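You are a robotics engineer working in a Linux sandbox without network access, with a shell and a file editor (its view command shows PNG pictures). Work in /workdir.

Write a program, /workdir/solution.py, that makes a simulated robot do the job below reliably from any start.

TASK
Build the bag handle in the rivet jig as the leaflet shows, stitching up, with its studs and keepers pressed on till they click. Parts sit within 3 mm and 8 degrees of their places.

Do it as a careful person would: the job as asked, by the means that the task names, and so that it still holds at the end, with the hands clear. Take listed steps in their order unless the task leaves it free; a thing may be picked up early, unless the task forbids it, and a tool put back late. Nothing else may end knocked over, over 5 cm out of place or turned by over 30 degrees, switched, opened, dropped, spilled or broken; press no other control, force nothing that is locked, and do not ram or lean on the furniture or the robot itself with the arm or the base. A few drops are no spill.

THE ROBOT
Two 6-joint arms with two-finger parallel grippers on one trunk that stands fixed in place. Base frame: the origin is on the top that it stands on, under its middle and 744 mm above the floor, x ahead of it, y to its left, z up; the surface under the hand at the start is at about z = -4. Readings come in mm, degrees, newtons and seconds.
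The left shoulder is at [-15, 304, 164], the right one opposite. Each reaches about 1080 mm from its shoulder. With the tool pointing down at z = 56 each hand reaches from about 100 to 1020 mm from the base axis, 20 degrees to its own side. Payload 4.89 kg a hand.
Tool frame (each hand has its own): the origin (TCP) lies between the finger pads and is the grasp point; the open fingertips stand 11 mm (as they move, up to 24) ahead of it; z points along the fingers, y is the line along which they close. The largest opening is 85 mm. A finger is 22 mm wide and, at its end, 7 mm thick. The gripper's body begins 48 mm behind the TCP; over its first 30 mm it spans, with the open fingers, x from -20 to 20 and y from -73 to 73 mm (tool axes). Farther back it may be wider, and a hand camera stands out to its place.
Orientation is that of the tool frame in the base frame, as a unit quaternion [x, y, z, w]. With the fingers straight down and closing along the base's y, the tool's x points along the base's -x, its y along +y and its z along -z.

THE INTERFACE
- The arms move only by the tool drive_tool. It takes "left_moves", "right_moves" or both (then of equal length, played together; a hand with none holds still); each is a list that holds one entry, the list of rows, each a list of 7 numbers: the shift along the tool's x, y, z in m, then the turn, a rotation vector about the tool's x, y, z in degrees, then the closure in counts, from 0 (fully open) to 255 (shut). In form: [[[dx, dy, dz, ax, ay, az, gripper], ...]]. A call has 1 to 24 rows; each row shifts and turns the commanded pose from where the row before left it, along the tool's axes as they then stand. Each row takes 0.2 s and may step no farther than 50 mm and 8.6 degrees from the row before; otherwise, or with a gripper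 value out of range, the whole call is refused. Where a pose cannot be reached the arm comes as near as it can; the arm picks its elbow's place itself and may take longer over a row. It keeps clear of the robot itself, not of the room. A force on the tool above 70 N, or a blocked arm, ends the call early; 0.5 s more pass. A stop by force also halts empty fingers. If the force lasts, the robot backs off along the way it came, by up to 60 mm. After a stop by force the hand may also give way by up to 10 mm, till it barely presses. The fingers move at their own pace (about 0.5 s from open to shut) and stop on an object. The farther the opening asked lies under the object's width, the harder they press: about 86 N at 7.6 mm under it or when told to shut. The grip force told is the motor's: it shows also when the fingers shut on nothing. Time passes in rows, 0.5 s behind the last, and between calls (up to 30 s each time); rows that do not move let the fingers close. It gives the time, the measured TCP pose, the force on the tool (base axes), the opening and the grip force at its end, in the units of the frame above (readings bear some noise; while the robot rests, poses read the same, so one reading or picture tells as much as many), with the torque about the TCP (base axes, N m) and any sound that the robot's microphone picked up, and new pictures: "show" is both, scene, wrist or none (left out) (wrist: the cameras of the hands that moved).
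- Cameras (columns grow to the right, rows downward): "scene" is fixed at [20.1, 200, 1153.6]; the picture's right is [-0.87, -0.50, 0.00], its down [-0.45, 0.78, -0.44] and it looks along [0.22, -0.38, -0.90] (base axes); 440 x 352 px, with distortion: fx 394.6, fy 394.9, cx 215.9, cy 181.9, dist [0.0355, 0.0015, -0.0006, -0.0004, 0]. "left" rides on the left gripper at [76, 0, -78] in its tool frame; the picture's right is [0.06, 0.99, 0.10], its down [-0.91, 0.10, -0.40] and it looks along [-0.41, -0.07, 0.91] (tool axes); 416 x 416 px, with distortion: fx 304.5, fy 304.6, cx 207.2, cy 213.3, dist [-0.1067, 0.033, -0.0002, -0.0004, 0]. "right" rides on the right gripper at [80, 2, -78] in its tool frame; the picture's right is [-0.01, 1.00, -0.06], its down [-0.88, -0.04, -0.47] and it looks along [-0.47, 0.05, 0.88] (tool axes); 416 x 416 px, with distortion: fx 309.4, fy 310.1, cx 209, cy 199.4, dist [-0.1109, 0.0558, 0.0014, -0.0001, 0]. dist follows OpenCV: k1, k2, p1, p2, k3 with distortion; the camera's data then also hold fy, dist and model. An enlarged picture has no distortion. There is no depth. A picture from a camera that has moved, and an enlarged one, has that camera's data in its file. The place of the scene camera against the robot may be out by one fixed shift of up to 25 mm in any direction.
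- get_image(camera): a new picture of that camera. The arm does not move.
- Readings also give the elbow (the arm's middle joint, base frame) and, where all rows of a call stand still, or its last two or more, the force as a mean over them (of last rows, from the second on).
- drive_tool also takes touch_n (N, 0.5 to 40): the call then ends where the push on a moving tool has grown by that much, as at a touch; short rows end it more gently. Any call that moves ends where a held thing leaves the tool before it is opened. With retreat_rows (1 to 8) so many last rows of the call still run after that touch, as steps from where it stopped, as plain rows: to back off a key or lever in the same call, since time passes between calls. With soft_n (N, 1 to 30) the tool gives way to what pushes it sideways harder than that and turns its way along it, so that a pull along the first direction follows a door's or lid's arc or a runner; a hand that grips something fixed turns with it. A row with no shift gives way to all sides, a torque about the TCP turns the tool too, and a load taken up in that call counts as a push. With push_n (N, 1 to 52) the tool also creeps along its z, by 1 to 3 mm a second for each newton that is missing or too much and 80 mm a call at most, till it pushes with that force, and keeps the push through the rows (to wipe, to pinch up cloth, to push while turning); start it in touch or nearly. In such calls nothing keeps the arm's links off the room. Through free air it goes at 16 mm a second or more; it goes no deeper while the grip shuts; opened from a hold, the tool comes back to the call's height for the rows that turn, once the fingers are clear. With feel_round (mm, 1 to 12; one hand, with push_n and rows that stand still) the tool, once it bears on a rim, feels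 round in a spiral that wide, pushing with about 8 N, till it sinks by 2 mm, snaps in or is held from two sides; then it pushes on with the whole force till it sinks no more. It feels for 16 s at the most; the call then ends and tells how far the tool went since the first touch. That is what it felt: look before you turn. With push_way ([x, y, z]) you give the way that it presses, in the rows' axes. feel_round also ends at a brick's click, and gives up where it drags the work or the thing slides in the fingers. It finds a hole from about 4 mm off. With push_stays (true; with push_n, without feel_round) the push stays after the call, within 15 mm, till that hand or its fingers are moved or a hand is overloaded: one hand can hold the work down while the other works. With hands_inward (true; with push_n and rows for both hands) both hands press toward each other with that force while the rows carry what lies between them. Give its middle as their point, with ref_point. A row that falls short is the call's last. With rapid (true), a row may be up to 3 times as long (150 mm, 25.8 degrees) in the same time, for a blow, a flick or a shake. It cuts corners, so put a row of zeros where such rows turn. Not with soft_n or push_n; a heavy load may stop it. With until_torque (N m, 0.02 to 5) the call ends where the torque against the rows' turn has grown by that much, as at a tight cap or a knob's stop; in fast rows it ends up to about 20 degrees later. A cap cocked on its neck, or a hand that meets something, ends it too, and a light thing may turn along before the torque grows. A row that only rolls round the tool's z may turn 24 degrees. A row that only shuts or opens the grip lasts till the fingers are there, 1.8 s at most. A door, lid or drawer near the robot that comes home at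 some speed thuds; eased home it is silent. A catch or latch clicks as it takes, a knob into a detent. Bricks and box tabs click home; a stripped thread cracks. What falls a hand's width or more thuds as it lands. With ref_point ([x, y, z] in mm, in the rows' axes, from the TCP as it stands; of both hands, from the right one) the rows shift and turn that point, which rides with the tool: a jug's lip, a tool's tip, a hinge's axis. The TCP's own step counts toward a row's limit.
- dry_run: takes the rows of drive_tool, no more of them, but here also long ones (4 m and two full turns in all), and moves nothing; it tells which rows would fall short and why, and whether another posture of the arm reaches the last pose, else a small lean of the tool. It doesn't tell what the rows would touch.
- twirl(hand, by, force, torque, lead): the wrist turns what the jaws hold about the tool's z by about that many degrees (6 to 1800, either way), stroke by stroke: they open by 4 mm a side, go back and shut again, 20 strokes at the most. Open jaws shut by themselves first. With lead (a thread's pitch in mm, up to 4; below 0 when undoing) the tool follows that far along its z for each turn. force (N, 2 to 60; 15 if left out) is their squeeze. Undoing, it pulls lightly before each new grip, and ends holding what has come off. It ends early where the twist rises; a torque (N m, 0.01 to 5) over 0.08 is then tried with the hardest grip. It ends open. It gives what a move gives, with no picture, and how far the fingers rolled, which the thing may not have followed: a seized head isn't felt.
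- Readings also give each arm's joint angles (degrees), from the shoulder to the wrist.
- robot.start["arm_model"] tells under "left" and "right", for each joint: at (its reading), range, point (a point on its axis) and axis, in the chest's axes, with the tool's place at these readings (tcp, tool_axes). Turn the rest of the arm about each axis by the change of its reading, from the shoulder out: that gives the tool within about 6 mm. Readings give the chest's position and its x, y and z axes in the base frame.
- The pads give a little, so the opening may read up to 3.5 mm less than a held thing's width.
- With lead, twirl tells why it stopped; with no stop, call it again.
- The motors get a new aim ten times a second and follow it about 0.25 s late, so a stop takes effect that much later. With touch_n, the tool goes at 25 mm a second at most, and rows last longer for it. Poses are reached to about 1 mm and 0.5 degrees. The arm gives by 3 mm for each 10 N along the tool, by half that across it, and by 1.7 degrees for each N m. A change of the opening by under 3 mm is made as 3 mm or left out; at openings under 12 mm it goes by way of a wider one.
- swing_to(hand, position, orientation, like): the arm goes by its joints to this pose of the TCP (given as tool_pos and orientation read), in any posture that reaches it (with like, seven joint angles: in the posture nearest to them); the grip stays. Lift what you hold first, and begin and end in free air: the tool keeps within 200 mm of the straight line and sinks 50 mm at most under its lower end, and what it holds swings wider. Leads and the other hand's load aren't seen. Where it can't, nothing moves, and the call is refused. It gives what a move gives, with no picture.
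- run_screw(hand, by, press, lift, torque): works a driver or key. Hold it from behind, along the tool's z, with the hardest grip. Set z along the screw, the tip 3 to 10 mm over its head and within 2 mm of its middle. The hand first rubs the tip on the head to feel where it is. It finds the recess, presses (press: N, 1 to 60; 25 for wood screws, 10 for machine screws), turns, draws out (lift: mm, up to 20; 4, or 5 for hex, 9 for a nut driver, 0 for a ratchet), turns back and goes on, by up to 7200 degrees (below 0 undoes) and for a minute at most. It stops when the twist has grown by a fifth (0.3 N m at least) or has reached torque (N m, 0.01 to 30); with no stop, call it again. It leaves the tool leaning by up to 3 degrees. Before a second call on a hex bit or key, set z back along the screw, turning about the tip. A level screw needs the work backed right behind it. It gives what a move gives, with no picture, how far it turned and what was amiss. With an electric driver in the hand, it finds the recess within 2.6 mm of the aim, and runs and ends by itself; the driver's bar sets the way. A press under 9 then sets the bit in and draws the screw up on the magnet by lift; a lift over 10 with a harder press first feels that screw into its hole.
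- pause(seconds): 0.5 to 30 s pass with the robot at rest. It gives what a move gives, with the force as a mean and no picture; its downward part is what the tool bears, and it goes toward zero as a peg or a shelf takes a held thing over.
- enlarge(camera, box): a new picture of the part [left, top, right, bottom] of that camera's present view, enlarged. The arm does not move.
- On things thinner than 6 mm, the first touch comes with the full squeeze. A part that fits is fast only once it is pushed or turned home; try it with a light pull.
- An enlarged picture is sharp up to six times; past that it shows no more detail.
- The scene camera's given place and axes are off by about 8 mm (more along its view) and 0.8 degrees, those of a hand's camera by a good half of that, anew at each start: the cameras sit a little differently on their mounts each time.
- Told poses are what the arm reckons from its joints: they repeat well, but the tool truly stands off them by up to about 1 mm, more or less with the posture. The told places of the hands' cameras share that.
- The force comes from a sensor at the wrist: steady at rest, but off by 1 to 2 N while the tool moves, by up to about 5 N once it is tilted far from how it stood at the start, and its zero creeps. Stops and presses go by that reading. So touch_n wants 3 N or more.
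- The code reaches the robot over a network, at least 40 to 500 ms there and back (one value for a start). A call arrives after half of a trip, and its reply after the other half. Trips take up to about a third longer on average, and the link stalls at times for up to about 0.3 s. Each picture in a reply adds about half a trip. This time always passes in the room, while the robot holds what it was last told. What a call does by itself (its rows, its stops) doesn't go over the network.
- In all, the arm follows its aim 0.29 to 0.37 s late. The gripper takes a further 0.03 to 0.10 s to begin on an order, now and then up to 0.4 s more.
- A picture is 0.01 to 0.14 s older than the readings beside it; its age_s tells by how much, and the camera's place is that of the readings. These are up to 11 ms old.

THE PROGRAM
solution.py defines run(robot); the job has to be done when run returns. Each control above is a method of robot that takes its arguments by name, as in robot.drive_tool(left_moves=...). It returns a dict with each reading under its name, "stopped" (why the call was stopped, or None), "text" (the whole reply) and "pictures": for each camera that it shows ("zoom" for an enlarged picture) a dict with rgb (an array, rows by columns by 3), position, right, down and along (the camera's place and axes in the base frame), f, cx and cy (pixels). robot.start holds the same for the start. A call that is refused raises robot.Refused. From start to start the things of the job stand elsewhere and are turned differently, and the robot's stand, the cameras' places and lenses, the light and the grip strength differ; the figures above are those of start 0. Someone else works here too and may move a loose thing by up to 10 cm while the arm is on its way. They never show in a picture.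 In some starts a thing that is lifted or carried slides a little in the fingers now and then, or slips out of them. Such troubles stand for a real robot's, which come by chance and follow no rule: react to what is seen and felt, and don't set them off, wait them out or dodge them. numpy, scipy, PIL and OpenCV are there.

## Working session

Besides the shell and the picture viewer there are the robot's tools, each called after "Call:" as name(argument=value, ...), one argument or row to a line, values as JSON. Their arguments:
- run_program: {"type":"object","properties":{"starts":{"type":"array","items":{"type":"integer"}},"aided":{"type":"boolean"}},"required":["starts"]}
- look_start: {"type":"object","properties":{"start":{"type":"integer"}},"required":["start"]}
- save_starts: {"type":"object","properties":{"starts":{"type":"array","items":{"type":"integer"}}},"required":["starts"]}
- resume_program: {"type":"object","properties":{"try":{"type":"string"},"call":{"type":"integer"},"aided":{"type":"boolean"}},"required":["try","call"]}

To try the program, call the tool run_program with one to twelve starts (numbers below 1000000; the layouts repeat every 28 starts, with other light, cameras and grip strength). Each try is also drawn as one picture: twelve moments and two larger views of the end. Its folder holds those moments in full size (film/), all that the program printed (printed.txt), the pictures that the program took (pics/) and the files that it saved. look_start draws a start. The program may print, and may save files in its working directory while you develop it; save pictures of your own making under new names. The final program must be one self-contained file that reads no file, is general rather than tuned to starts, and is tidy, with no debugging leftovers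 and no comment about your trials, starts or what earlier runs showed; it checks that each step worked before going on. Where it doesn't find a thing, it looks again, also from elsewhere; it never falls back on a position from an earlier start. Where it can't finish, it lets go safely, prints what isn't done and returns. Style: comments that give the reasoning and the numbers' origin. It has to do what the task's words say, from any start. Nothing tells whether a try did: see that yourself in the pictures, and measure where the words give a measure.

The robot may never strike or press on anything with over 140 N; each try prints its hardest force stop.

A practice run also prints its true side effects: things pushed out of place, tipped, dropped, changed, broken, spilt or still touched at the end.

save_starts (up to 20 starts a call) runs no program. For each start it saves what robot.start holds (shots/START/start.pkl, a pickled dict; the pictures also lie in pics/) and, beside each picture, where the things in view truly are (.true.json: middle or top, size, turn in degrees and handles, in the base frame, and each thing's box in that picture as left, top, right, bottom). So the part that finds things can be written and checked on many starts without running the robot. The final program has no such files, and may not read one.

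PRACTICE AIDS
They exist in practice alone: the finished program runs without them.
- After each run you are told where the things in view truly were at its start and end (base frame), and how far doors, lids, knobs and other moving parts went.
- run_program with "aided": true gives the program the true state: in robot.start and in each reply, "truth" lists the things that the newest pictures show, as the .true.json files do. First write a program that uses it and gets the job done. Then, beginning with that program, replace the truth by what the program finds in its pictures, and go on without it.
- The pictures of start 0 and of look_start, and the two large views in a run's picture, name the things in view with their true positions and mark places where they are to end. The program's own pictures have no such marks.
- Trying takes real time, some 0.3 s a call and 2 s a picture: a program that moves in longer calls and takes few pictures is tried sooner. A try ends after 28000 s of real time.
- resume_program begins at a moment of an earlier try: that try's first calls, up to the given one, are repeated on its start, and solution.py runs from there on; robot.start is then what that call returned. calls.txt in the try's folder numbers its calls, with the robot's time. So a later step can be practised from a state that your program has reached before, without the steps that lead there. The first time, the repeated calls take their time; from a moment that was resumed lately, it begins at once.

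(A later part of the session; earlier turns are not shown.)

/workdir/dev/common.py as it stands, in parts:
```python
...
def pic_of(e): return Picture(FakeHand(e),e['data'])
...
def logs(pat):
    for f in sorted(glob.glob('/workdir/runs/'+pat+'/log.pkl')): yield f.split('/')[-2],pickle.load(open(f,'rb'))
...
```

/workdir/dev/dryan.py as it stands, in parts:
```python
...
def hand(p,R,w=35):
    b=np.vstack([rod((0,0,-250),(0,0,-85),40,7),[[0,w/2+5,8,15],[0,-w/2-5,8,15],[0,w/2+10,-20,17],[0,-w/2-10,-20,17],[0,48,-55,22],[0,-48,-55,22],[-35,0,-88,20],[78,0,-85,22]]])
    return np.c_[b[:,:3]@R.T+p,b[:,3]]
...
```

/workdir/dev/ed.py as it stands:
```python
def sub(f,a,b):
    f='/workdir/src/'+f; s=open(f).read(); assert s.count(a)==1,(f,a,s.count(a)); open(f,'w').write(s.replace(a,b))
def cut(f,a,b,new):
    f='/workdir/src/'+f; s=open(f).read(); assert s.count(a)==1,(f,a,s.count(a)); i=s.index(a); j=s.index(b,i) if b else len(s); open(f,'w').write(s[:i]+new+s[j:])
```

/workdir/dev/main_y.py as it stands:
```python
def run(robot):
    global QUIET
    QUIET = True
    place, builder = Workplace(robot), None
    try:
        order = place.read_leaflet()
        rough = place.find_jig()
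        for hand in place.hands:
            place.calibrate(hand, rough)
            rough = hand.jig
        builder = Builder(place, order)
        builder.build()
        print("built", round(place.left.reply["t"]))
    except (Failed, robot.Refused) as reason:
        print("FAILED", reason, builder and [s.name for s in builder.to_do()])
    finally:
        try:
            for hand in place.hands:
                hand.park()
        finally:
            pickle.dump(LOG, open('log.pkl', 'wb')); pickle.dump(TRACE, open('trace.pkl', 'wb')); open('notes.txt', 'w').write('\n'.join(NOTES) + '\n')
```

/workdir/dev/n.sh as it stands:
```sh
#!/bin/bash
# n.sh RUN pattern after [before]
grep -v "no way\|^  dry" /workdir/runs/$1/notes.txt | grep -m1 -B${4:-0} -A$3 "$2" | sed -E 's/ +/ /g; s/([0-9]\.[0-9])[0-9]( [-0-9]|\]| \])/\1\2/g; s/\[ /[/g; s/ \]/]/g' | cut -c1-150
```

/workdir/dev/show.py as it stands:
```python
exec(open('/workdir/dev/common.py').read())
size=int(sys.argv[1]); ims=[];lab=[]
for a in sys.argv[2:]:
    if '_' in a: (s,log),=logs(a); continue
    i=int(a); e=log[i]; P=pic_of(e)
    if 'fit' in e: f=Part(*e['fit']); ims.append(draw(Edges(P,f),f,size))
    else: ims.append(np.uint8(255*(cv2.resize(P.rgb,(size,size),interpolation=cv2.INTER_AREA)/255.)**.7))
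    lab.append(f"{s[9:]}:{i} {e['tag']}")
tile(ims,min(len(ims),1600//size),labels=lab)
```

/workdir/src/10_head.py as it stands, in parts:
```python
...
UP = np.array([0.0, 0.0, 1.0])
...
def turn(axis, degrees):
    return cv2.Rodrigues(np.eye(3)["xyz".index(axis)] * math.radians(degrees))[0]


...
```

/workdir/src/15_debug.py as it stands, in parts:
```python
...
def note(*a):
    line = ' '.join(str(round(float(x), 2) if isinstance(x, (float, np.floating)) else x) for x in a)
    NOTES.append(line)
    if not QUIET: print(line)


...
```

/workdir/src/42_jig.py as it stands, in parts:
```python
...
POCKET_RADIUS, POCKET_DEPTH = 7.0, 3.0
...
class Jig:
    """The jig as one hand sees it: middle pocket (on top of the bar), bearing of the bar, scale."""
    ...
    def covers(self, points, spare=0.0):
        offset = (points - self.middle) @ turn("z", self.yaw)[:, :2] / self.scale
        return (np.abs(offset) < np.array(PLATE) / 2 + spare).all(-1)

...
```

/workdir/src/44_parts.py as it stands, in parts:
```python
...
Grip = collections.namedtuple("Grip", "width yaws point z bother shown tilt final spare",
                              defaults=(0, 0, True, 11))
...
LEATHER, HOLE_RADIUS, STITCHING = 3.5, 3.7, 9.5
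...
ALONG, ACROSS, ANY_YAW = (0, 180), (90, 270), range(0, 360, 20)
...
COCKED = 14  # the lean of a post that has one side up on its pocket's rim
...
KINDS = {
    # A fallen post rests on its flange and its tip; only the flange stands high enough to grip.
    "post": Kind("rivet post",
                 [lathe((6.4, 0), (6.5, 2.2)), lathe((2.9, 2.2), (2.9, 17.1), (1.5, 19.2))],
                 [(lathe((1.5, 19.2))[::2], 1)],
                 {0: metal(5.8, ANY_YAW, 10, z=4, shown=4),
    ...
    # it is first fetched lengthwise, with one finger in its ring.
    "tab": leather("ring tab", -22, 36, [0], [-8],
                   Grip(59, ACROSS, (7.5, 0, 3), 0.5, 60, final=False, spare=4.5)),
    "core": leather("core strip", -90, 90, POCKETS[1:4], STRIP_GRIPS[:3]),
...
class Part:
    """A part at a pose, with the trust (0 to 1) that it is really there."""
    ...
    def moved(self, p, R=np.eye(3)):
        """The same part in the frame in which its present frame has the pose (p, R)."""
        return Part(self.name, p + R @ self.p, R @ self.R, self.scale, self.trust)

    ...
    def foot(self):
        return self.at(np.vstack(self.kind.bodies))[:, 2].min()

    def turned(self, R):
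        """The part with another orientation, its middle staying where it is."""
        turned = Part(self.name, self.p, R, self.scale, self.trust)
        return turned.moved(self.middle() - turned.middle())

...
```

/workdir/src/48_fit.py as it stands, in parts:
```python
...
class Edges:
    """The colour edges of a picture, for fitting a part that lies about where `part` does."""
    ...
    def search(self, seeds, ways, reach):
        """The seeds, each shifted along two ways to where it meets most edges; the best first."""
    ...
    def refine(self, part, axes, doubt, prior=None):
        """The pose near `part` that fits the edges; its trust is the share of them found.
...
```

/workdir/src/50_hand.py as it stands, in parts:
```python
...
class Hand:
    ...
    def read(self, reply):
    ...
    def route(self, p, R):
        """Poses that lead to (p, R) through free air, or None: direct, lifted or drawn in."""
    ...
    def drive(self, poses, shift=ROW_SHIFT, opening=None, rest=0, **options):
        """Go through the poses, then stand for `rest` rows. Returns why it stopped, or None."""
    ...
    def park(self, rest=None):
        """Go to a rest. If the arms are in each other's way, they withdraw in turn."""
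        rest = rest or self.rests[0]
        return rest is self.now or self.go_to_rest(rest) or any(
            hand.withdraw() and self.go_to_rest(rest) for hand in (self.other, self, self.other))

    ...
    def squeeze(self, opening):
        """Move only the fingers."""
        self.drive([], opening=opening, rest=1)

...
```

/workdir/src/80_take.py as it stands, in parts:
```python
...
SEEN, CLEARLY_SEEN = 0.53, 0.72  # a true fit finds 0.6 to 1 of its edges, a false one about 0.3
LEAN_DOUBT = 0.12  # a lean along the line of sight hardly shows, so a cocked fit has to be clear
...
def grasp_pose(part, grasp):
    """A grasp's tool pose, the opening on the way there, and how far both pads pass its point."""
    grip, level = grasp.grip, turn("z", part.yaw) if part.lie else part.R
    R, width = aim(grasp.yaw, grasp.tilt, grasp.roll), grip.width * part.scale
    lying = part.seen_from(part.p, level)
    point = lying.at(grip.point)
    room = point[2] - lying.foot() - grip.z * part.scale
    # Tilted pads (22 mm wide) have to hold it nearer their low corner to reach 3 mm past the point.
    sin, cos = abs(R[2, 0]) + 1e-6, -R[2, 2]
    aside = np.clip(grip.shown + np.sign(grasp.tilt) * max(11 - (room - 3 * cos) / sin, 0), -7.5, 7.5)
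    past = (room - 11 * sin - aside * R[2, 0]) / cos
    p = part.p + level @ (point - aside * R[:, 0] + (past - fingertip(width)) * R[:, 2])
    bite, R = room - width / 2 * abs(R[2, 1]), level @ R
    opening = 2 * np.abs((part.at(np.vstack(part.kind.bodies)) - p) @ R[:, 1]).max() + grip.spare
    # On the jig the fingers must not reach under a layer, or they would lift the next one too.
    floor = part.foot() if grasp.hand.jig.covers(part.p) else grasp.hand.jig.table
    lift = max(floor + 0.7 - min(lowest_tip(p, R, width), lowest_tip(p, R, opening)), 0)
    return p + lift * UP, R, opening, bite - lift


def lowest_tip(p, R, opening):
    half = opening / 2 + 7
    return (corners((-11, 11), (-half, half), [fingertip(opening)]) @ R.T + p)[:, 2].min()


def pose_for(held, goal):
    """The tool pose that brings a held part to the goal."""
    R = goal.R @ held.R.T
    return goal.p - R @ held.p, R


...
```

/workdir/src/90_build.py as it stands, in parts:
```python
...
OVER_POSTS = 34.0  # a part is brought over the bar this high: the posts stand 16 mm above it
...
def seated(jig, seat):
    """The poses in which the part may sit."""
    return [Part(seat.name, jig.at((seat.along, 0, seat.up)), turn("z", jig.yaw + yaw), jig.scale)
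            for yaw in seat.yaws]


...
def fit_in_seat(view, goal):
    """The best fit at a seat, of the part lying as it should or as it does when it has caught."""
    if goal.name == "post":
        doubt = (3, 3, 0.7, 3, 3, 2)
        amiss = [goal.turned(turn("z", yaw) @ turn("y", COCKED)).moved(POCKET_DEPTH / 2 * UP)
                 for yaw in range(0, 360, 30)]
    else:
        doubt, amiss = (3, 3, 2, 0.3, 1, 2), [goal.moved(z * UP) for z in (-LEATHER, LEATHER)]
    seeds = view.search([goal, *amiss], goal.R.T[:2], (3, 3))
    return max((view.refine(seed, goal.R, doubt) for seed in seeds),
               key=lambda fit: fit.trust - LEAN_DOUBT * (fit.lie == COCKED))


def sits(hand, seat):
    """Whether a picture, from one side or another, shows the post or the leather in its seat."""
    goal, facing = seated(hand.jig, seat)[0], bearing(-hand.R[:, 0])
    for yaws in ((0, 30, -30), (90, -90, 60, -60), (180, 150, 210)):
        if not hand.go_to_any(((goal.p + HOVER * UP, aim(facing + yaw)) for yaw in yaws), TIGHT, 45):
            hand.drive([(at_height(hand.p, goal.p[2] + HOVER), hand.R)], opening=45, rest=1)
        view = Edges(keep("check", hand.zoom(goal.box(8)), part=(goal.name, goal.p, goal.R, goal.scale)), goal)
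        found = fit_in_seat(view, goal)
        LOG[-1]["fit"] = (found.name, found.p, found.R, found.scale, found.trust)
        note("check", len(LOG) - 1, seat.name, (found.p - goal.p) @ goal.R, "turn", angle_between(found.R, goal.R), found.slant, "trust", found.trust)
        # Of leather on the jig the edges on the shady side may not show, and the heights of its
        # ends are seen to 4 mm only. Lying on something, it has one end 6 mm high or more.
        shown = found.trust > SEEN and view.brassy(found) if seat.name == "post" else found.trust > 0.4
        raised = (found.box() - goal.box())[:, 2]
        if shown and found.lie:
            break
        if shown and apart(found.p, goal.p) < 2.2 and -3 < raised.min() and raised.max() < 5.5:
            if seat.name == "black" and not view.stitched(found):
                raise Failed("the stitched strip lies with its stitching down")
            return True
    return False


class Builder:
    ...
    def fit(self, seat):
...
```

View /workdir/out/a.png

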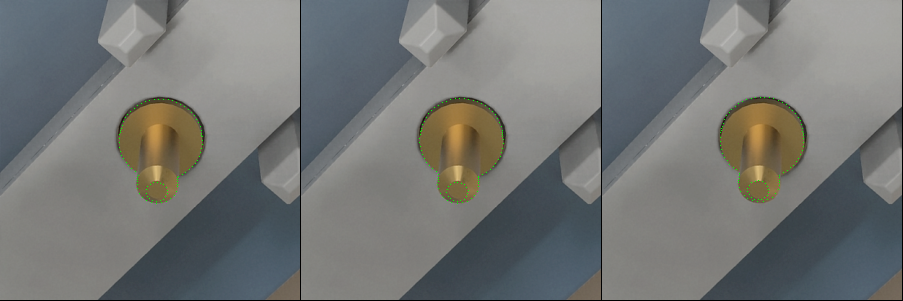

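```bash
cd /workdir && cat > /tmp/e5.py <<'E'
exec(open('/workdir/dev/ed.py').read())
cut('90_build.py','''    if goal.name == "post":
        doubt = (3, 3, 0.7''','''def sits(''','''    if goal.name == "post":
        doubts = {0: (3, 3, 0.7, 0.5, 0.5, 2), COCKED: (3, 3, 0.7, 3, 3, 2)}
        amiss = [goal.turned(turn("z", yaw) @ turn("y", COCKED)).moved(POCKET_DEPTH / 2 * UP)
                 for yaw in range(0, 360, 30)]
    else:
        doubts, amiss = {0: (3, 3, 2, 0.3, 1, 2)}, [goal.moved(z * UP) for z in (-LEATHER, LEATHER)]
    seeds = [goal, *view.search([goal, *amiss], goal.R.T[:2], (3, 3))]
    return max((view.refine(seed, goal.R, doubts[seed.lie]) for seed in seeds),
               key=lambda fit: fit.trust - LEAN_DOUBT * (fit.lie == COCKED))


''')
E
python3 /tmp/e5.py; dev/mk.sh dev/main_y.py; cat > dev/sit3.py <<'E'
exec(open('/workdir/dev/common.py').read())
T=[]
for pat in sys.argv[1:]:
  for s,log in logs(pat):
    for i,e in enumerate(log):
        if e['tag']=='check' and 'part' in e and e['part'][0]=='post':
            goal=Part(*e['part']); f=fit_in_seat(Edges(pic_of(e),goal),goal)
            if f.lie or f.trust<0.62: print(s,i,round(f.slant),round(f.trust,2))
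            else: T.append(f.trust)
print(len(T),np.percentile(T,(0,5,50)))
E
python3 dev/sit3.py '03*' '029*' '026*'
```

```text
033_start22 30 15 0.9
033_start22 31 16 0.83
033_start22 32 14 0.93
033_start22 99 15 0.89
033_start22 106 15 0.91
033_start23 47 16 0.89
034_start14 62 0 0.61
026_start12 61 0 0.61
158 [0.62 0.66 0.78]
```

Call:
run_program(
  starts=[26,2,3,5],
)

```text
start 26: the program ran to its end; ended at 1059 s after 707 calls; force stops 1, the hardest at 70 N; side effects: none; picture: runs/035_start26/film.png
truly, at the start (base frame, mm): beige lining strip middle [288.0, 278.0, 18.0], turned 160.0 degrees; red core strip middle [310.0, 332.0, 18.0], turned -33.0 degrees; stitched black top strip middle [262.0, 236.0, 18.0], turned 164.0 degrees; brown ring tab middle [208.0, -316.0, 18.0], turned -85.0 degrees; brown ring tab middle [267.0, -311.0, 18.0], turned -85.0 degrees; brass keeper middle [158.0, -358.0, 3.0], turned -73.0 degrees; brass keeper middle [49.0, -212.0, 3.0], turned -12.0 degrees; silver dome stud middle [265.0, 101.0, 4.0], turned 110.0 degrees; silver dome stud middle [82.0, -316.0, 4.0], turned 86.0 degrees; leaflet middle [543.0, -94.0, 135.0], turned -89.0 degrees
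truly, at the end (base frame, mm): beige lining strip middle [182.0, -19.0, 21.0], turned 86.0 degrees; red core strip middle [182.0, -20.0, 24.0], turned -94.0 degrees; stitched black top strip middle [182.0, -20.0, 28.0], turned 86.0 degrees; brown ring tab middle [173.0, -157.0, 24.0], turned -94.0 degrees; brown ring tab middle [190.0, 118.0, 24.0], turned 86.0 degrees; brass rivet post middle [190.0, 98.0, 26.0], turned -172.0 degrees; brass rivet post middle [179.0, -73.0, 26.0], turned -165.0 degrees; brass rivet post middle [182.0, -19.0, 26.0], turned 145.0 degrees; brass rivet post middle [186.0, 35.0, 26.0], turned 75.0 degrees; brass rivet post middle [175.0, -136.0, 26.0], turned -12.0 degrees; brass keeper middle [187.0, 66.0, 26.0], turned -93.0 degrees; brass keeper middle [176.0, -105.0, 26.0], turned -93.0 degrees; silver dome stud middle [179.0, -73.0, 36.0], turned 6.0 degrees; silver dome stud middle [175.0, -136.0, 36.0], turned 55.0 degrees; silver dome stud middle [190.0, 98.0, 36.0], turned 177.0 degrees; silver dome stud middle [186.0, 35.0, 36.0], turned 0.0 degrees
Trying again: the rivet post slipped out of the fingers.
Trying again: the rivet post slipped out of the fingers.
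Trying again: the core strip slipped out of the fingers.
Trying again: the core strip was not gripped as planned.
Trying again: the core strip was not gripped as planned.
Trying again: the core strip was not gripped as planned.
Trying again: the core strip was not gripped as planned.
built 1048

start 2: the program ran to its end; ended at 818 s after 479 calls; force stops 0; side effects: none; picture: runs/035_start2/film.png
truly, at the start (base frame, mm): stitched black top strip middle [464.0, 376.0, 20.0], turned -174.0 degrees; red core strip middle [467.0, 432.0, 20.0], turned 1.0 degrees; beige lining strip middle [462.0, 313.0, 20.0], turned 177.0 degrees; brown ring tab middle [249.0, -215.0, 19.0], turned -93.0 degrees; brown ring tab middle [314.0, -210.0, 19.0], turned -99.0 degrees; brass rivet post middle [159.0, -118.0, 10.0], turned -139.0 degrees; brass rivet post middle [516.0, -146.0, 10.0], turned 62.0 degrees; brass rivet post middle [240.0, -8.0, 10.0], turned -135.0 degrees; brass rivet post middle [216.0, 43.0, 10.0], turned -1.0 degrees; brass keeper middle [359.0, -263.0, 6.0], turned 83.0 degrees; silver dome stud middle [464.0, 117.0, 6.0], turned 97.0 degrees; silver dome stud middle [385.0, -37.0, 6.0], turned -23.0 degrees; silver dome stud middle [425.0, 51.0, 6.0], turned 13.0 degrees; silver dome stud middle [383.0, -228.0, 6.0], turned 171.0 degrees; leaflet middle [654.0, -23.0, 125.0], turned -95.0 degrees; leather rest middle [462.0, 375.0, 9.0], turned -94.0 degrees
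truly, at the end (base frame, mm): stitched black top strip middle [305.0, 79.0, 25.0], turned 86.0 degrees; beige lining strip middle [305.0, 80.0, 32.0], turned 86.0 degrees; brown ring tab middle [316.0, 230.0, 29.0], turned 86.0 degrees; brown ring tab middle [295.0, -70.0, 29.0], turned -94.0 degrees; brass rivet post middle [313.0, 207.0, 30.0], turned 7.0 degrees; brass rivet post middle [301.0, 20.0, 30.0], turned 97.0 degrees; brass rivet post middle [305.0, 79.0, 30.0], turned -150.0 degrees; brass rivet post middle [309.0, 138.0, 30.0], turned -2.0 degrees; brass rivet post middle [296.0, -49.0, 30.0], turned -155.0 degrees; brass keeper middle [299.0, -13.0, 31.0], turned 86.0 degrees; brass keeper middle [311.0, 173.0, 31.0], turned 86.0 degrees; silver dome stud middle [309.0, 138.0, 42.0], turned 146.0 degrees; silver dome stud middle [296.0, -49.0, 42.0], turned 174.0 degrees; silver dome stud middle [305.0, 79.0, 42.0], turned -15.0 degrees; silver dome stud middle [301.0, 20.0, 42.0], turned -31.0 degrees; silver dome stud middle [313.0, 207.0, 42.0], turned -33.0 degrees
built 696

start 3: the program ran to its end; ended at 872 s after 535 calls; force stops 0; side effects: none; picture: runs/035_start3/film.png
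truly, at the start (base frame, mm): beige lining strip middle [247.0, 255.0, 19.0], turned -177.0 degrees; red core strip middle [248.0, 372.0, 19.0], turned -178.0 degrees; stitched black top strip middle [239.0, 312.0, 19.0], turned -169.0 degrees; brown ring tab middle [395.0, -351.0, 18.0], turned -45.0 degrees; brown ring tab middle [441.0, -305.0, 18.0], turned -22.0 degrees; brass rivet post middle [490.0, -413.0, 8.0], turned -31.0 degrees; brass rivet post middle [416.0, -141.0, 8.0], turned -131.0 degrees; brass rivet post middle [253.0, -366.0, 8.0], turned -110.0 degrees; brass rivet post middle [500.0, -63.0, 8.0], turned -5.0 degrees; brass rivet post middle [462.0, -484.0, 8.0], turned -157.0 degrees; brass keeper middle [539.0, -270.0, 4.0], turned -26.0 degrees; brass keeper middle [292.0, -472.0, 4.0], turned 141.0 degrees; silver dome stud middle [286.0, -333.0, 5.0], turned 119.0 degrees; silver dome stud middle [567.0, -311.0, 5.0], turned -42.0 degrees; silver dome stud middle [664.0, -354.0, 5.0], turned -116.0 degrees; silver dome stud middle [383.0, -496.0, 5.0], turned -28.0 degrees
truly, at the end (base frame, mm): beige lining strip middle [295.0, -57.0, 23.0], turned 101.0 degrees; red core strip middle [295.0, -57.0, 26.0], turned 101.0 degrees; stitched black top strip middle [295.0, -57.0, 30.0], turned 101.0 degrees; brown ring tab middle [269.0, 84.0, 26.0], turned 101.0 degrees; brown ring tab middle [321.0, -196.0, 26.0], turned -79.0 degrees; brass rivet post middle [273.0, 63.0, 27.0], turned 180.0 degrees; brass keeper middle [311.0, -143.0, 28.0], turned -79.0 degrees; brass keeper middle [278.0, 30.0, 28.0], turned -80.0 degrees; silver dome stud middle [317.0, -176.0, 38.0], turned 78.0 degrees; silver dome stud middle [273.0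, 63.0, 38.0], turned 38.0 degrees; tab rest middle [414.0, -331.0, 8.0], turned -45.0 degrees; leather rest middle [244.0, 316.0, 8.0], turned -91.0 degrees
Trying again: the core strip slipped out of the fingers.
built 717

start 5: the program ran to its end; ended at 1054 s after 535 calls; force stops 0; side effects: none; picture: runs/035_start5/film.png
truly, at the start (base frame, mm): stitched black top strip middle [373.0, 496.0, 19.0], turned 31.0 degrees; red core strip middle [358.0, 553.0, 19.0], turned -161.0 degrees; beige lining strip middle [397.0, 437.0, 19.0], turned 26.0 degrees; brown ring tab middle [287.0, -228.0, 18.0], turned -99.0 degrees; brass rivet post middle [437.0, 8.0, 9.0], turned 117.0 degrees; brass rivet post middle [200.0, 114.0, 9.0], turned -115.0 degrees; brass rivet post middle [376.0, 42.0, 9.0], turned 160.0 degrees; brass rivet post middle [425.0, -153.0, 9.0], turned -34.0 degrees; brass keeper middle [447.0, -109.0, 5.0], turned -14.0 degrees; brass keeper middle [493.0, -224.0, 5.0], turned -131.0 degrees; silver dome stud middle [388.0, -108.0, 6.0], turned -90.0 degrees; silver dome stud middle [424.0, 79.0, 6.0], turned -63.0 degrees; silver dome stud middle [419.0, -304.0, 6.0], turned -129.0 degrees; silver dome stud middle [354.0, 111.0, 6.0], turned 97.0 degrees; leaflet middle [636.0, 183.0, 131.0], turned -80.0 degrees; tab rest middle [258.0, -197.0, 8.0], turned -111.0 degrees
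truly, at the end (base frame, mm): stitched black top strip middle [280.0, 114.0, 23.0], turned -86.0 degrees; red core strip middle [280.0, 114.0, 26.0], turned 94.0 degrees; beige lining strip middle [280.0, 114.0, 30.0], turned -86.0 degrees; brown ring tab middle [289.0, -26.0, 26.0], turned -86.0 degrees; brown ring tab middle [271.0, 255.0, 26.0], turned 92.0 degrees; brass rivet post middle [279.0, 114.0, 28.0], turned 135.0 degrees; brass rivet post middle [276.0, 169.0, 28.0], turned -113.0 degrees; brass rivet post middle [288.0, -7.0, 28.0], turned -120.0 degrees; brass rivet post middle [284.0, 58.0, 28.0], turned -136.0 degrees; brass rivet post middle [271.0, 235.0, 28.0], turned -90.0 degrees; brass keeper middle [274.0, 202.0, 29.0], turned 94.0 degrees; brass keeper middle [285.0, 27.0, 29.0], turned -86.0 degrees; silver dome stud middle [284.0, 58.0, 39.0], turned -12.0 degrees; silver dome stud middle [288.0, -7.0, 39.0], turned -44.0 degrees; silver dome stud middle [279.0, 114.0, 39.0], turned -77.0 degrees; silver dome stud middle [271.0, 235.0, 39.0], turned -15.0 degrees
Trying again: the ring tab was not gripped as planned.
Trying again: the ring tab was not gripped as planned.
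built 755
```

```bash
cd /workdir; dev/n.sh 035_start26 "core strip slipped" 42 1 | grep -v "^view"; grep -B4 -A1 "70 N" runs/035_start26/notes.txt | cut -c1-130; echo; dev/n.sh 035_start5 "MISHAP" 18 3
```

```text
 >> 541.6 stopped in row 18 (left hand): the held thing left the tool
MISHAP the core strip slipped out of the fingers [267. 69.6 82.8] 541.6
hover core 1.0 [266.8 70.1 16.2] left 0 25 0 (0, 0, 0) t 556.3
inspect 75 core [290.2 99.3 -1.7] [23.3 29.1 -18.0] yaw 11.9 slant 0.64 trust 0.1 0.93 stray
hover core 0.93 [290.2 99.3 -1.7] left 0 25 0 (0, 0, 0) t 558.8
inspect 76 core [290.3 99.1 -1.6] [0.0 -0.1 0.1] yaw 0.07 slant 0.64 trust 1.0 1.0 stray
 >> 564.9 stopped in row 1 (left hand): the force on the tool passed its limit at 70 N (the readings are from after the stop)
 grip [0.0 -0.1 2.19] w -3.3 0.1 [-0.7 1.2 4.5] [-0.1 -0.0 26.6]
MISHAP the core strip was not gripped as planned [290.6 99.1 25.] 564.9
hover core 1.0 [290.3 99.1 -1.6] left 0 25 0 (180, 0, 0) t 590.4
inspect 79 core [290.5 99.5 -2.1] [0.2 0.4 -0.5] yaw 0.07 slant 0.0 trust 0.9 0.91 stray
 grip [0.1 0.14 2.2] w -3.3 0.4 [-1.3 1.2 5.8] [-0.2 -0.2 26.9]
MISHAP the core strip was not gripped as planned [290.7 99.7 24.8] 601.3
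hover core 1.0 [290.5 99.5 -1.7] left 75 25 0 (180, 0, 0) t 619.2
inspect 82 core [291.2 99.7 -1.9] [0.6 0.22 -0.2] yaw -0.06 slant 0.0 trust 0.9 0.95 stray
 grip [-0.1 -0.8 2.02] w -2.8 0.4 [-1. 1.2 7.] [-72.6 0.26 26.4]
MISHAP the core strip was not gripped as planned [261.4 166. 24.6] 625.6
hover core 1.0 [291.2 99.7 -1.7] left 75 25 0 (0, 0, 0) t 647.2
inspect 85 core [290.9 99.1 -1.4] [-0.3 -0.6 0.25] yaw 0.2 slant 0.0 trust 1.0 1.0 stray
 grip [-0.2 0.21 2.3] w -3.3 0.7 [-1.8 1.6 5.7] [73.7 -0.1 26.2]
MISHAP the core strip was not gripped as planned [260.7 166.3 24.9] 653.5
hover core 1.0 [290.9 99.1 -1.4] left -75 25 0 (180, 0, 0) t 681.9
inspect 88 core [289.9 98.8 -1.7] [-0.9 -0.2 -0.3] yaw 0.45 slant 0.0 trust 0.9 0.95 stray
 grip [-0.0 -0.0 -0.3] w -0.0 18.4 [-0.6 0.7 -0.4] [73.2 0.3 24.3]
held 89 [73.1 0.38 24.5] [-0.1 0.09 0.1] [-0.0 0. 0.0] trust 0.9 0.95 w 24.4
carry core 0 yaw -179.71 cost 0.6 0.64
held 90 [73.0 0.07 24.0] [-0.1 -0.3 -0.4] [-0.0 -0.0 -0.0] trust 0.9 0.93 w 24.4
PLACE core [0.4 -0.5 0.05] [-1. 1.8 3.2]
check 91 core [-0.6 -0.4 -0.3] turn 0.2 0.17 trust 0.89
hover tab 0.95 [206.9 -297.7 16.2] left -8 25 0 (0, 0, 0) t 710.5
inspect 92 tab [205.7 -295.9 16.8] [-1.1 1.87 0.6] yaw -3.78 slant 0.0 trust 0.8 0.85 
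 grip [-0.4 -0.7 0.43] w 0.3 24.8 [-1. 0.6 2.] [-7.0 0.58 22.0]
held 93 [-7.1 0.04 22.0] [-0.1 0.05 0.0] [-0.0 1.2 -0.4] trust 0.8 0.83 w 24.8
carry tab -120.0 yaw 179.71 cost 20.5 20.58
hover core 1.0 [266.87  70.16  16.29] left 0 25 0 (0, 0, 0) t 556.3
inspect 75 core [290.26  99.3   -1.76] [ 23.39  29.14 -18.05] yaw 11.9 slant 0.64 trust 0.12 0.93 stray
hover core 0.93 [290.26  99.3   -1.76] left 0 25 0 (0, 0, 0) t 558.8
inspect 76 core [290.35  99.15  -1.66] [ 0.09 -0.15  0.1 ] yaw 0.07 slant 0.64 trust 1.0 1.0 stray
   >> 564.9 stopped in row 1 (left hand): the force on the tool passed its limit at 70 N (the readings are from after the stop)
  grip [ 0.02 -0.11  2.19] w -3.36 0.1 [-0.7  1.2  4.5] [-0.11 -0.01 26.66]

 >> 569.0 stopped in row 4 (left hand): touch
 bumped [-0.2 -0.0 1.6] [0.5 -0.3 0.9]
 grip [-0.2 -0.0 2.] w -3.1 0.0 [0.2 -0.1 1.7] [-7.2 0.26 27.5]
MISHAP the ring tab was not gripped as planned [329.1 -209.4 27.2] 570.5
view 67 left [405.5 -206.0 198.6] 1119 t 579.3
view 68 left [267.1 -146.1 233.6] 1053 t 584.9
hover tab 1.0 [324.4 -218.4 1.46] left -8 25 0 (180, 0, 0) t 589.0
inspect 69 tab [324.2 -218.8 0.98] [-0.2 -0.4 -0.4] yaw 0.52 slant 4.1 trust 0.7 0.9 stray
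 grip [0.5 -0.4 2.98] w -3.1 0.9 [-0.3 -0.2 7.] [7.4 0.6 27.3]
MISHAP the ring tab was not gripped as planned [328.9 -210.7 27.7] 597.8
view 70 left [363.0 -207.1 189.4] 1118 t 606.2
view 71 left [260.2 -160.5 236.5] 1047 t 611.9
hover tab 1.0 [324.2 -218.7 1.4] left -8 25 0 (180, 16, 0) t 616.0
inspect 72 tab [333.2 -220.8 0.32] [9. -2.1 -1.1] yaw 8.17 slant 3.23 trust 0.5 0.87 stray
 grip [-0.1 -0.0 -0.3] w 0.1 26.9 [0. -0.1 1.9] [12.0 -0.1 23.0]
held 73 [11.9 0.12 22.8] [-0.1 0.15 -0.2] [0.0 0.24 0.2] trust 0.7 0.75 w 25.3
carry tab 120.0 yaw -179.96 cost 7.0 7.0
held 74 [12.2 0.31 22.7] [0.2 0.19 -0.0] [0. 0.2 0.22] trust 0.7 0.75 w 25.3
PLACE tab [0.6 -1.0 -0.2] [-1. -0.4 3.2]
check 75 tab [-0.0 -0.7 0.9] turn 0.2 0.1 trust 0.74
hover beige 0.93 [399.1 435.8 18.1] left 0 25 0 (0, 0, 0) t 659.2
inspect 76 beige [397.3 437.1 17.5] [-1.7 1.29 -0.6] yaw 1.49 slant 0.01 trust 1.0 1.0 
```

```bash
cd /workdir && cat > /tmp/t.py <<'E'
exec(open('/workdir/dev/common.py').read())
for pat in ('03*','029*','026*'):
  for s,log in logs(pat):
    out=[]
    for i,e in enumerate(log):
        if e['tag']=='hover' and 'fit' in e and e.get('stray') and KINDS[e['fit'][0]].holes and e['fit'][4]>SEEN:
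            f=Part(*e['fit']); out.append(f"{i}{f.name[0]}:{f.foot()-Jig(e['jig']).table:.1f}/r{np.degrees(np.arcsin(f.R[2,1])):.1f}/p{np.degrees(np.arcsin(f.R[2,0])):.1f}")
    if out: print(s,*out)
E
python3 /tmp/t.py; dev/n.sh 035_start5 "MISHAP" 0 10 | head -7;  python3 dev/show.py 300 035_start5 66 69 72 73
```

```text
033_start22 116c:20.5/r-0.4/p-0.0
033_start23 61c:18.5/r-0.0/p-0.0 66c:21.9/r0.0/p0.0 79t:16.5/r-0.2/p2.7
034_start26 88t:-3.5/r0.1/p7.7 89t:-4.2/r0.1/p7.7 92t:-2.1/r-0.5/p1.9 95t:0.4/r-0.0/p0.0 98t:1.1/r0.0/p0.0 101t:1.0/r-0.5/p4.3 104t:-1.6/r0.2/p7.8 107t:0.5/r0.5/p2.5 110t:2.2/r-0.0/p0.0
035_start26 75c:-0.4/r0.6/p0.1 76c:-0.2/r0.6/p0.1 79c:-0.5/r-0.0/p0.0 82c:-0.3/r0.0/p0.0 85c:0.3/r-0.0/p-0.0 88c:-0.1/r0.0/p0.0
035_start3 59c:0.6/r1.9/p10.6 72b:18.4/r0.0/p-0.0 73b:18.4/r0.0/p-0.0
035_start5 65t:-1.0/r-0.7/p6.8 66t:-1.6/r-0.7/p6.8 69t:-0.2/r0.5/p4.1 72t:-0.6/r0.4/p3.2
026_start11 55b:16.9/r-0.0/p-0.0
026_start12 73t:18.1/r0.0/p-0.0
inspect 62 tab [291.2 -210.5 16.8] [-1.7 -4.3 -1.3] yaw -11.68 slant 0.0 trust 0.3 0.37 
view 63 left [296.4 -120.2 171.8] 1130 t 540.8
view 64 left [271.5 -224.7 209.3] 1087 t 552.5
hover tab 0.98 [324.3 -219.2 18.1] left -8 25 0 (0, 0, 0) t 558.0
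inspect 65 tab [324.4 -218.1 1.33] [0.0 1.14 -16.8] yaw -1.24 slant 6.83 trust 0.3 0.93 stray
hover tab 0.93 [324.4 -218.1 1.33] left -8 25 0 (0, 0, 0) t 561.7
inspect 66 tab [324.2 -218.6 0.64] [-0.1 -0.4 -0.6] yaw 0.11 slant 6.83 trust 0.9 0.9 stray
```

View /workdir/out/a.png

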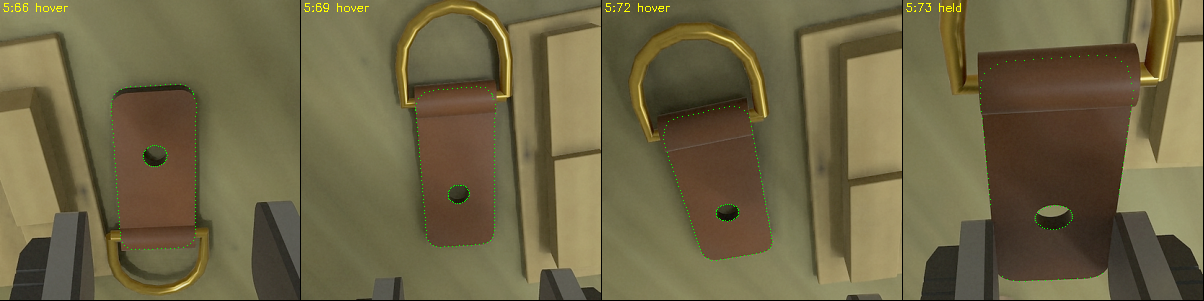

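```bash
cd /workdir && cat > /tmp/e6.py <<'E'
exec(open('/workdir/dev/ed.py').read())
cut('80_take.py','''    # On the jig the fingers must not reach under a layer''','''def lowest_tip''','''    # On the jig the fingers must not reach under a layer, or they would lift the next one too. On
    # the table they have to bear on it a little, or they would ride up on the leather's thin edge.
    on_jig = grasp.hand.jig.covers(part.p)
    ground = part.foot() if on_jig else grasp.hand.jig.table
    sunk = ground - min(lowest_tip(p, R, width), lowest_tip(p, R, opening))
    lift = max(sunk + (0 if on_jig else -1.2 if part.kind.holes else 0.7), 0)
    return p + lift * UP, R, opening, bite - max(lift, sunk)


''')
sub('44_parts.py','''-22, 36, [0], [-8],
                   Grip(59, ACROSS, (7.5, 0, 3), 0.5, 60,''','''-22, 37.5, [0], [-8],
                   Grip(59.5, ACROSS, (7.75, 0, 3), -2, 60,''')
E
python3 /tmp/e6.py; cat > dev/main_d.py <<'E'
DROPS = dict(tab=6, core=2, beige=2, black=2)
_carry = carry
_dice = np.random.default_rng(int(time.time()))
def carry(hand, seat):
    """Practice only: let the part fall somewhere on the way, to exercise the recovery."""
    if DROPS.get(seat.name, 0) > (3 if seat.name == "tab" and seat.along < 0 else 0):
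        DROPS[seat.name] -= 1
        for goal in seated(hand.jig, seat):
            p, R = pose_for(hand.held, goal)
            hand.other.park()
            path = hand.route(p + (OVER_POSTS - seat.up) * UP, R)
            if path:
                k = int(len(path) * _dice.uniform(0, 1) ** 0.6) + 1
                hand.drive(path[:k], 25, rest=1)
                note("DROP", seat.name, k, len(path), hand.p)
                hand.squeeze(hand.opening + 8)
    return _carry(hand, seat)


E
cat dev/main_y.py >> dev/main_d.py; sed -i 's/        builder.build()/        builder.steps = builder.steps[:11]; builder.build()/' dev/main_d.py; dev/mk.sh dev/main_d.py
```

```text
(no output)
```

Call:
run_program(
  starts=[9,10,13,16],
)

```text
start 9: the program ran to its end; ended at 1443 s after 966 calls; force stops 0; side effects: none; picture: runs/036_start9/film.png
truly, at the start (base frame, mm): beige lining strip middle [488.0, 324.0, 11.0], turned -176.0 degrees; red core strip middle [484.0, 394.0, 11.0], turned 8.0 degrees; stitched black top strip middle [484.0, 268.0, 11.0], turned -180.0 degrees; brown ring tab middle [93.0, -138.0, 10.0], turned -135.0 degrees; brown ring tab middle [137.0, -181.0, 10.0], turned -135.0 degrees; brass rivet post middle [378.0, -208.0, 1.0], turned -129.0 degrees; brass keeper middle [291.0, -254.0, -3.0], turned 48.0 degrees; brass keeper middle [233.0, 85.0, -3.0], turned 11.0 degrees; silver dome stud middle [404.0, 123.0, -2.0], turned 9.0 degrees; silver dome stud middle [279.0, -194.0, -2.0], turned 52.0 degrees; silver dome stud middle [453.0, 47.0, -2.0], turned 176.0 degrees; silver dome stud middle [411.0, -279.0, -2.0], turned 8.0 degrees; leather rest middle [487.0, 328.0, 0.0], turned -90.0 degrees; leaflet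 middle [630.0, -35.0, 115.0], turned -93.0 degrees
truly, at the end (base frame, mm): beige lining strip middle [282.0, 36.0, 16.0], turned -102.0 degrees; red core strip middle [229.0, 63.0, -2.0], turned 73.0 degrees; stitched black top strip middle [283.0, 37.0, 24.0], turned -102.0 degrees; brown ring tab middle [250.0, -110.0, 20.0], turned -102.0 degrees; brown ring tab middle [314.0, 182.0, 20.0], turned 78.0 degrees; brass rivet post middle [294.0, 94.0, 21.0], turned -156.0 degrees; brass rivet post middle [281.0, 36.0, 21.0], turned -91.0 degrees; brass rivet post middle [269.0, -21.0, 21.0], turned 22.0 degrees; brass rivet post middle [309.0, 161.0, 21.0], turned -16.0 degrees; brass rivet post middle [255.0, -89.0, 21.0], turned 1.0 degrees; brass keeper middle [291.0, -254.0, -3.0], turned 48.0 degrees; brass keeper middle [218.0, 113.0, -3.0], turned 144.0 degrees; silver dome stud middle [255.0, -89.0, 33.0], turned 76.0 degrees; silver dome stud middle [155.0, -377.0, -2.0], turned -116.0 degrees; silver dome stud middle [279.0, -194.0, -2.0], turned 52.0 degrees; silver dome stud middle [453.0, 47.0, -2.0], turned 176.0 degrees
Trying again: the beige strip slipped out of the fingers.
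Trying again: the rivet post no longer stands in its pocket.
Trying again: the beige strip slipped out of the fingers.
Trying again: the core strip slipped out of the fingers.
Trying again: the core strip was not gripped as planned.
Trying again: the core strip slipped out of the fingers.
Trying again: the core strip was not gripped as planned.
Trying again: the core strip was not gripped as planned.
Trying again: the ring tab slipped out of the fingers.
Trying again: the ring tab slipped out of the fingers.
Trying again: the ring tab slipped out of the fingers.
Trying again: the ring tab was not gripped as planned.
Trying again: the ring tab was not gripped as planned.
Trying again: the ring tab slipped out of the fingers.
Trying again: the ring tab slipped out of the fingers.
Trying again: the ring tab was not gripped as planned.
Trying again: the ring tab could not be got between the fingers.
Trying again: the ring tab was not gripped as planned.
Trying again: the ring tab slipped out of the fingers.
Trying again: the stitched strip slipped out of the fingers.
Trying again: the stitched strip slipped out of the fingers.
Trying again: the stitched strip was not gripped as planned.
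Trying again: the stitched strip was not gripped as planned.
Trying again: the stitched strip was not gripped as planned.
built 1350

start 10: the program ran to its end; ended at 1278 s after 675 calls; force stops 6, the hardest at 86 N; side effects: none; picture: runs/036_start10/film.png
truly, at the start (base frame, mm): beige lining strip middle [310.0, 463.0, 12.0], turned -172.0 degrees; red core strip middle [302.0, 521.0, 12.0], turned 0.0 degrees; stitched black top strip middle [307.0, 398.0, 12.0], turned 3.0 degrees; brown ring tab middle [106.0, -92.0, 13.0], turned -66.0 degrees; brass rivet post middle [353.0, 229.0, 2.0], turned -72.0 degrees; brass keeper middle [413.0, 142.0, -1.0], turned -77.0 degrees; silver dome stud middle [381.0, -67.0, 0.0], turned 93.0 degrees; silver dome stud middle [535.0, -240.0, 0.0], turned 63.0 degrees; silver dome stud middle [405.0, 74.0, 0.0], turned 103.0 degrees; leaflet middle [609.0, 124.0, 132.0], turned -81.0 degrees
truly, at the end (base frame, mm): beige lining strip middle [334.0, 185.0, 0.0], turned -72.0 degrees; red core strip middle [302.0, 521.0, 12.0], turned 0.0 degrees; stitched black top strip middle [307.0, 398.0, 12.0], turned 3.0 degrees; brown ring tab middle [106.0, -92.0, 13.0], turned -66.0 degrees; brown ring tab middle [167.0, -78.0, 13.0], turned -111.0 degrees; brass rivet post middle [277.0, 164.0, 20.0], turned -153.0 degrees; brass rivet post middle [280.0, 113.0, 20.0], turned -120.0 degrees; brass rivet post middle [273.0, 223.0, 20.0], turned -143.0 degrees; brass rivet post middle [282.0, 62.0, 20.0], turned -71.0 degrees; brass rivet post middle [285.0, 2.0, 20.0], turned -144.0 degrees; brass keeper middle [414.0, 142.0, -1.0], turned -77.0 degrees; silver dome stud middle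 [355.0, -271.0, 0.0], turned 20.0 degrees; silver dome stud middle [381.0, -67.0, 0.0], turned 93.0 degrees; silver dome stud middle [535.0, -240.0, 0.0], turned 63.0 degrees; silver dome stud middle [405.0, 74.0, 0.0], turned 103.0 degrees; leather rest middle [306.0, 462.0, 2.0], turned -86.0 degrees
Trying again: the rivet post slipped out of the fingers.
Trying again: the beige strip slipped out of the fingers.
Trying again: the beige strip slipped out of the fingers.
Trying again: the beige strip slipped out of the fingers.
Trying again: the beige strip slipped out of the fingers.
Trying again: the beige strip slipped out of the fingers.
Trying again: the beige strip slipped out of the fingers.
Trying again: the beige strip slipped out of the fingers.
Trying again: the beige strip slipped out of the fingers.
Trying again: the beige strip slipped out of the fingers.
Trying again: the rivet post no longer stands in its pocket.
Trying again: the beige strip slipped out of the fingers.
Trying again: the beige strip slipped out of the fingers.
FAILED the beige strip slipped out of the fingers ['beige', 'core', 'tab', 'tab', 'black', 'stud']

start 13: the program ran to its end; ended at 1082 s after 568 calls; force stops 0; side effects: none; picture: runs/036_start13/film.png
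truly, at the start (base frame, mm): stitched black top strip middle [354.0, 342.0, 16.0], turned 25.0 degrees; red core strip middle [323.0, 394.0, 16.0], turned 22.0 degrees; beige lining strip middle [387.0, 289.0, 16.0], turned -165.0 degrees; brown ring tab middle [241.0, -317.0, 16.0], turned -83.0 degrees; brown ring tab middle [303.0, -325.0, 16.0], turned -98.0 degrees; brass rivet post middle [458.0, -362.0, 6.0], turned -72.0 degrees; brass keeper middle [550.0, -408.0, 2.0], turned 115.0 degrees; brass keeper middle [376.0, -215.0, 2.0], turned 11.0 degrees; silver dome stud middle [476.0, -170.0, 3.0], turned -115.0 degrees; silver dome stud middle [347.0, 85.0, 3.0], turned -96.0 degrees; silver dome stud middle [359.0, -375.0, 3.0], turned 38.0 degrees; silver dome stud middle [227.0, -433.0, 3.0], turned 180.0 degrees; leaflet middle [614.0, -11.0, 130.0], turned -90.0 degrees; tab rest middle [273.0, -309.0, 5.0], turned -83.0 degrees
truly, at the end (base frame, mm): stitched black top strip middle [251.0, -6.0, 19.0], turned 92.0 degrees; red core strip middle [305.0, 42.0, -2.0], turned 93.0 degrees; beige lining strip middle [387.0, 289.0, 16.0], turned -165.0 degrees; brown ring tab middle [211.0, -316.0, 3.0], turned -81.0 degrees; brown ring tab middle [272.0, -307.0, 5.0], turned 115.0 degrees; brass rivet post middle [249.0, 45.0, 24.0], turned -55.0 degrees; brass rivet post middle [253.0, -58.0, 24.0], turned -77.0 degrees; brass rivet post middle [251.0, -7.0, 24.0], turned -98.0 degrees; brass rivet post middle [247.0, 106.0, 24.0], turned -19.0 degrees; brass rivet post middle [255.0, -120.0, 24.0], turned -38.0 degrees; brass keeper middle [550.0, -408.0, 2.0], turned 115.0 degrees; brass keeper middle [376.0, -215.0, 2.0], turned 11.0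 degrees; silver dome stud middle [476.0, -170.0, 3.0], turned -115.0 degrees; silver dome stud middle [351.0, 83.0, 3.0], turned -96.0 degrees; silver dome stud middle [360.0, -371.0, 3.0], turned 37.0 degrees; silver dome stud middle [227.0, -433.0, 3.0], turned 180.0 degrees
Trying again: the stitched strip slipped out of the fingers.
Trying again: the stitched strip was not gripped as planned.
Trying again: the stitched strip slipped out of the fingers.
Trying again: the core strip slipped out of the fingers.
Trying again: the core strip could not be got between the fingers.
Trying again: the core strip could not be got between the fingers.
Trying again: the core strip could not be got between the fingers.
Trying again: the core strip could not be got between the fingers.
Trying again: the core strip could not be got between the fingers.
Trying again: the core strip could not be got between the fingers.
Trying again: the core strip could not be got between the fingers.
Trying again: the core strip could not be got between the fingers.
Trying again: the core strip could not be got between the fingers.
Trying again: the core strip could not be got between the fingers.
Trying again: the core strip could not be got between the fingers.
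FAILED the core strip could not be got between the fingers ['core', 'tab', 'tab', 'beige', 'stud']

start 16: the program ran to its end; ended at 1673 s after 817 calls; force stops 0; side effects: none; picture: runs/036_start16/film.png
truly, at the start (base frame, mm): beige lining strip middle [266.0, 231.0, 19.0], turned -161.0 degrees; red core strip middle [240.0, 359.0, 19.0], turned 1.0 degrees; stitched black top strip middle [257.0, 290.0, 19.0], turned 11.0 degrees; brown ring tab middle [267.0, -406.0, 18.0], turned -93.0 degrees; brown ring tab middle [326.0, -423.0, 18.0], turned -93.0 degrees; brass rivet post middle [362.0, -321.0, 9.0], turned -165.0 degrees; brass rivet post middle [387.0, -510.0, 9.0], turned 120.0 degrees; brass rivet post middle [233.0, -498.0, 9.0], turned -114.0 degrees; brass rivet post middle [156.0, -349.0, 9.0], turned 113.0 degrees; brass rivet post middle [133.0, -248.0, 9.0], turned -148.0 degrees; brass keeper middle [372.0, -264.0, 5.0], turned 15.0 degrees; brass keeper middle [422.0, -15.0, 5.0], turned 28.0 degrees; silver dome stud middle [431.0, -130.0, 6.0], turned -167.0 degrees; silver dome stud middle [424.0, -299.0, 6.0], turned -152.0 degrees; silver dome stud middle [617.0, -414.0, 6.0], turned 15.0 degrees; silver dome stud middle [456.0, -175.0, 6.0], turned 34.0 degrees
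truly, at the end (base frame, mm): beige lining strip middle [209.0, 212.0, 18.0], turned 21.0 degrees; red core strip middle [240.0, 359.0, 19.0], turned 1.0 degrees; stitched black top strip middle [259.0, 284.0, 19.0], turned 12.0 degrees; brown ring tab middle [267.0, -406.0, 18.0], turned -93.0 degrees; brown ring tab middle [326.0, -423.0, 18.0], turned -93.0 degrees; brass rivet post middle [300.0, -138.0, 29.0], turned -103.0 degrees; brass rivet post middle [309.0, -204.0, 29.0], turned -141.0 degrees; brass rivet post middle [281.0, -24.0, 29.0], turned -2.0 degrees; brass rivet post middle [271.0, 42.0, 29.0], turned 179.0 degrees; brass rivet post middle [290.0, -81.0, 29.0], turned -115.0 degrees; brass keeper middle [372.0, -264.0, 5.0], turned 15.0 degrees; brass keeper middle [422.0, -15.0, 5.0], turned 28.0 degrees; silver dome stud middle [431.0, -130.0, 6.0], turned -167.0 degrees; silver dome stud middle [424.0, -299.0, 6.0], turned -152.0 degrees; silver dome stud middle [617.0, -414.0, 6.0], turned 15.0 degrees; silver dome stud middle [456.0, -175.0, 6.0], turned 34.0 degrees
Trying again: the beige strip slipped out of the fingers.
Trying again: the beige strip was not gripped as planned.
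Trying again: the beige strip slipped out of the fingers.
Trying again: the beige strip does not go into its seat.
Trying again: the beige strip does not go into its seat.
Trying again: the beige strip does not go into its seat.
Trying again: the beige strip does not go into its seat.
Trying again: the beige strip does not go into its seat.
Trying again: the beige strip does not go into its seat.
Trying again: the beige strip does not go into its seat.
Trying again: the beige strip does not go into its seat.
Trying again: the beige strip does not go into its seat.
FAILED the beige strip does not go into its seat ['beige', 'core', 'tab', 'tab', 'black', 'stud']
```

```bash
cd /workdir && dev/n.sh 036_start9 "DROP core" 50 0 | grep -v "^view\|^held\|>>\|^carry" | cut -c1-110 | head -32
```

```text
DROP core 19 19 [282.9 35.5 69.9]
MISHAP the core strip slipped out of the fingers [283. 35.6 69.9] 619.9
hover core 1.0 [283.5 35.4 37.1] right 0 25 0 (0, 0, 0) t 632.9
inspect 92 core [281.7 36.0 20.2] [-1.7 0.62 -16.8] yaw -0.23 slant 3.22 trust 0.6 0.85 stray
hover core 0.85 [281.7 36.0 20.2] right 0 25 0 (0, 0, 0) t 635.4
inspect 93 core [281.7 36.1 19.9] [-0.0 0.1 -0.3] yaw -0.01 slant 3.22 trust 0.9 0.9 stray
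 grip [-1.7 0.5 2.74] w -4.7 0.5 [-1.9 -0.1 1.] [-0.1 -1.5 25.1]
MISHAP the core strip was not gripped as planned [279. 37.3 45.] 642.3
hover core 1.0 [281.6 36.1 19.9] left 0 25 0 (180, 0, 0) t 662.0
inspect 96 core [283.7 37.1 18.8] [2.1 1. -1.0] yaw 0.05 slant 0.01 trust 0.8 0.83 stray
 grip [-0.3 0.12 -0.3] w 0.0 24.0 [-2. 1.6 0.1] [0.0 0.35 23.1]
DROP core 1 2 [283.1 36.5 91.1]
MISHAP the core strip slipped out of the fingers [283.1 36.5 91.1] 673.3
hover core 1.0 [283.1 36.8 37.1] left 0 25 0 (180, 0, 0) t 685.2
inspect 100 core [282.9 35.3 23.1] [-0.1 -1.5 -13.9] yaw -0.21 slant 1.93 trust 0.6 0.8 stray
 grip [0.2 0.15 1.2] w -3.1 0.2 [0. 0.3 3.] [-0.1 -0.1 22.5]
MISHAP the core strip was not gripped as planned [283.2 36.2 45.7] 692.3
hover core 1.0 [282.9 35.4 23.1] left 75 25 0 (180, 0, 0) t 713.9
inspect 103 core [282.3 36.6 19.9] [-0.6 1.2 -3.2] yaw 0.29 slant 0.01 trust 0.8 0.84 stray
 grip [0.3 0.14 1.9] w -3.1 0.1 [-0.1 0.5 3.9] [-80.6 -0.1 24.8]
MISHAP the core strip was not gripped as planned [299.6 115.2 45.3] 720.6
hover core 1.0 [282.3 36.6 19.9] right -75 25 0 (0, 0, 0) t 743.4
inspect 106 core [281.0 34.8 18.9] [-1.2 -1.7 -0.9] yaw 0.15 slant 0.01 trust 0.8 0.85 stray
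 grip [-0.5 -0.4 0.0] w 0.0 16.8 [0.6 -0.1 -0.2] [-80.7 -1.0 23.7]
PLACE core [0.7 -0.0 0.11] [0.6 -0.5 1.8]
check 109 core [0.3 -0.7 0.61] turn 0.5 0.56 trust 0.86
hover tab 0.92 [106.4 -124.9 9.17] right -8 25 0 (180, 0, 0) t 766.2
inspect 110 tab [107.6 -123.1 8.26] [1.1 1.77 -0.9] yaw 0.06 slant 0.0 trust 0.8 0.89 
 grip [-0.2 -0.5 -0.0] w 0.0 18.3 [0.8 -0.3 0.1] [8.1 0.0 21.2]
DROP tab 3 7 [171.2 -95.5 84.6]
MISHAP the ring tab slipped out of the fingers [171. -95.5 84.5] 781.5
hover tab 1.0 [166.9 -102.7 9.81] right -8 25 0 (180, 0, 0) t 794.7
```

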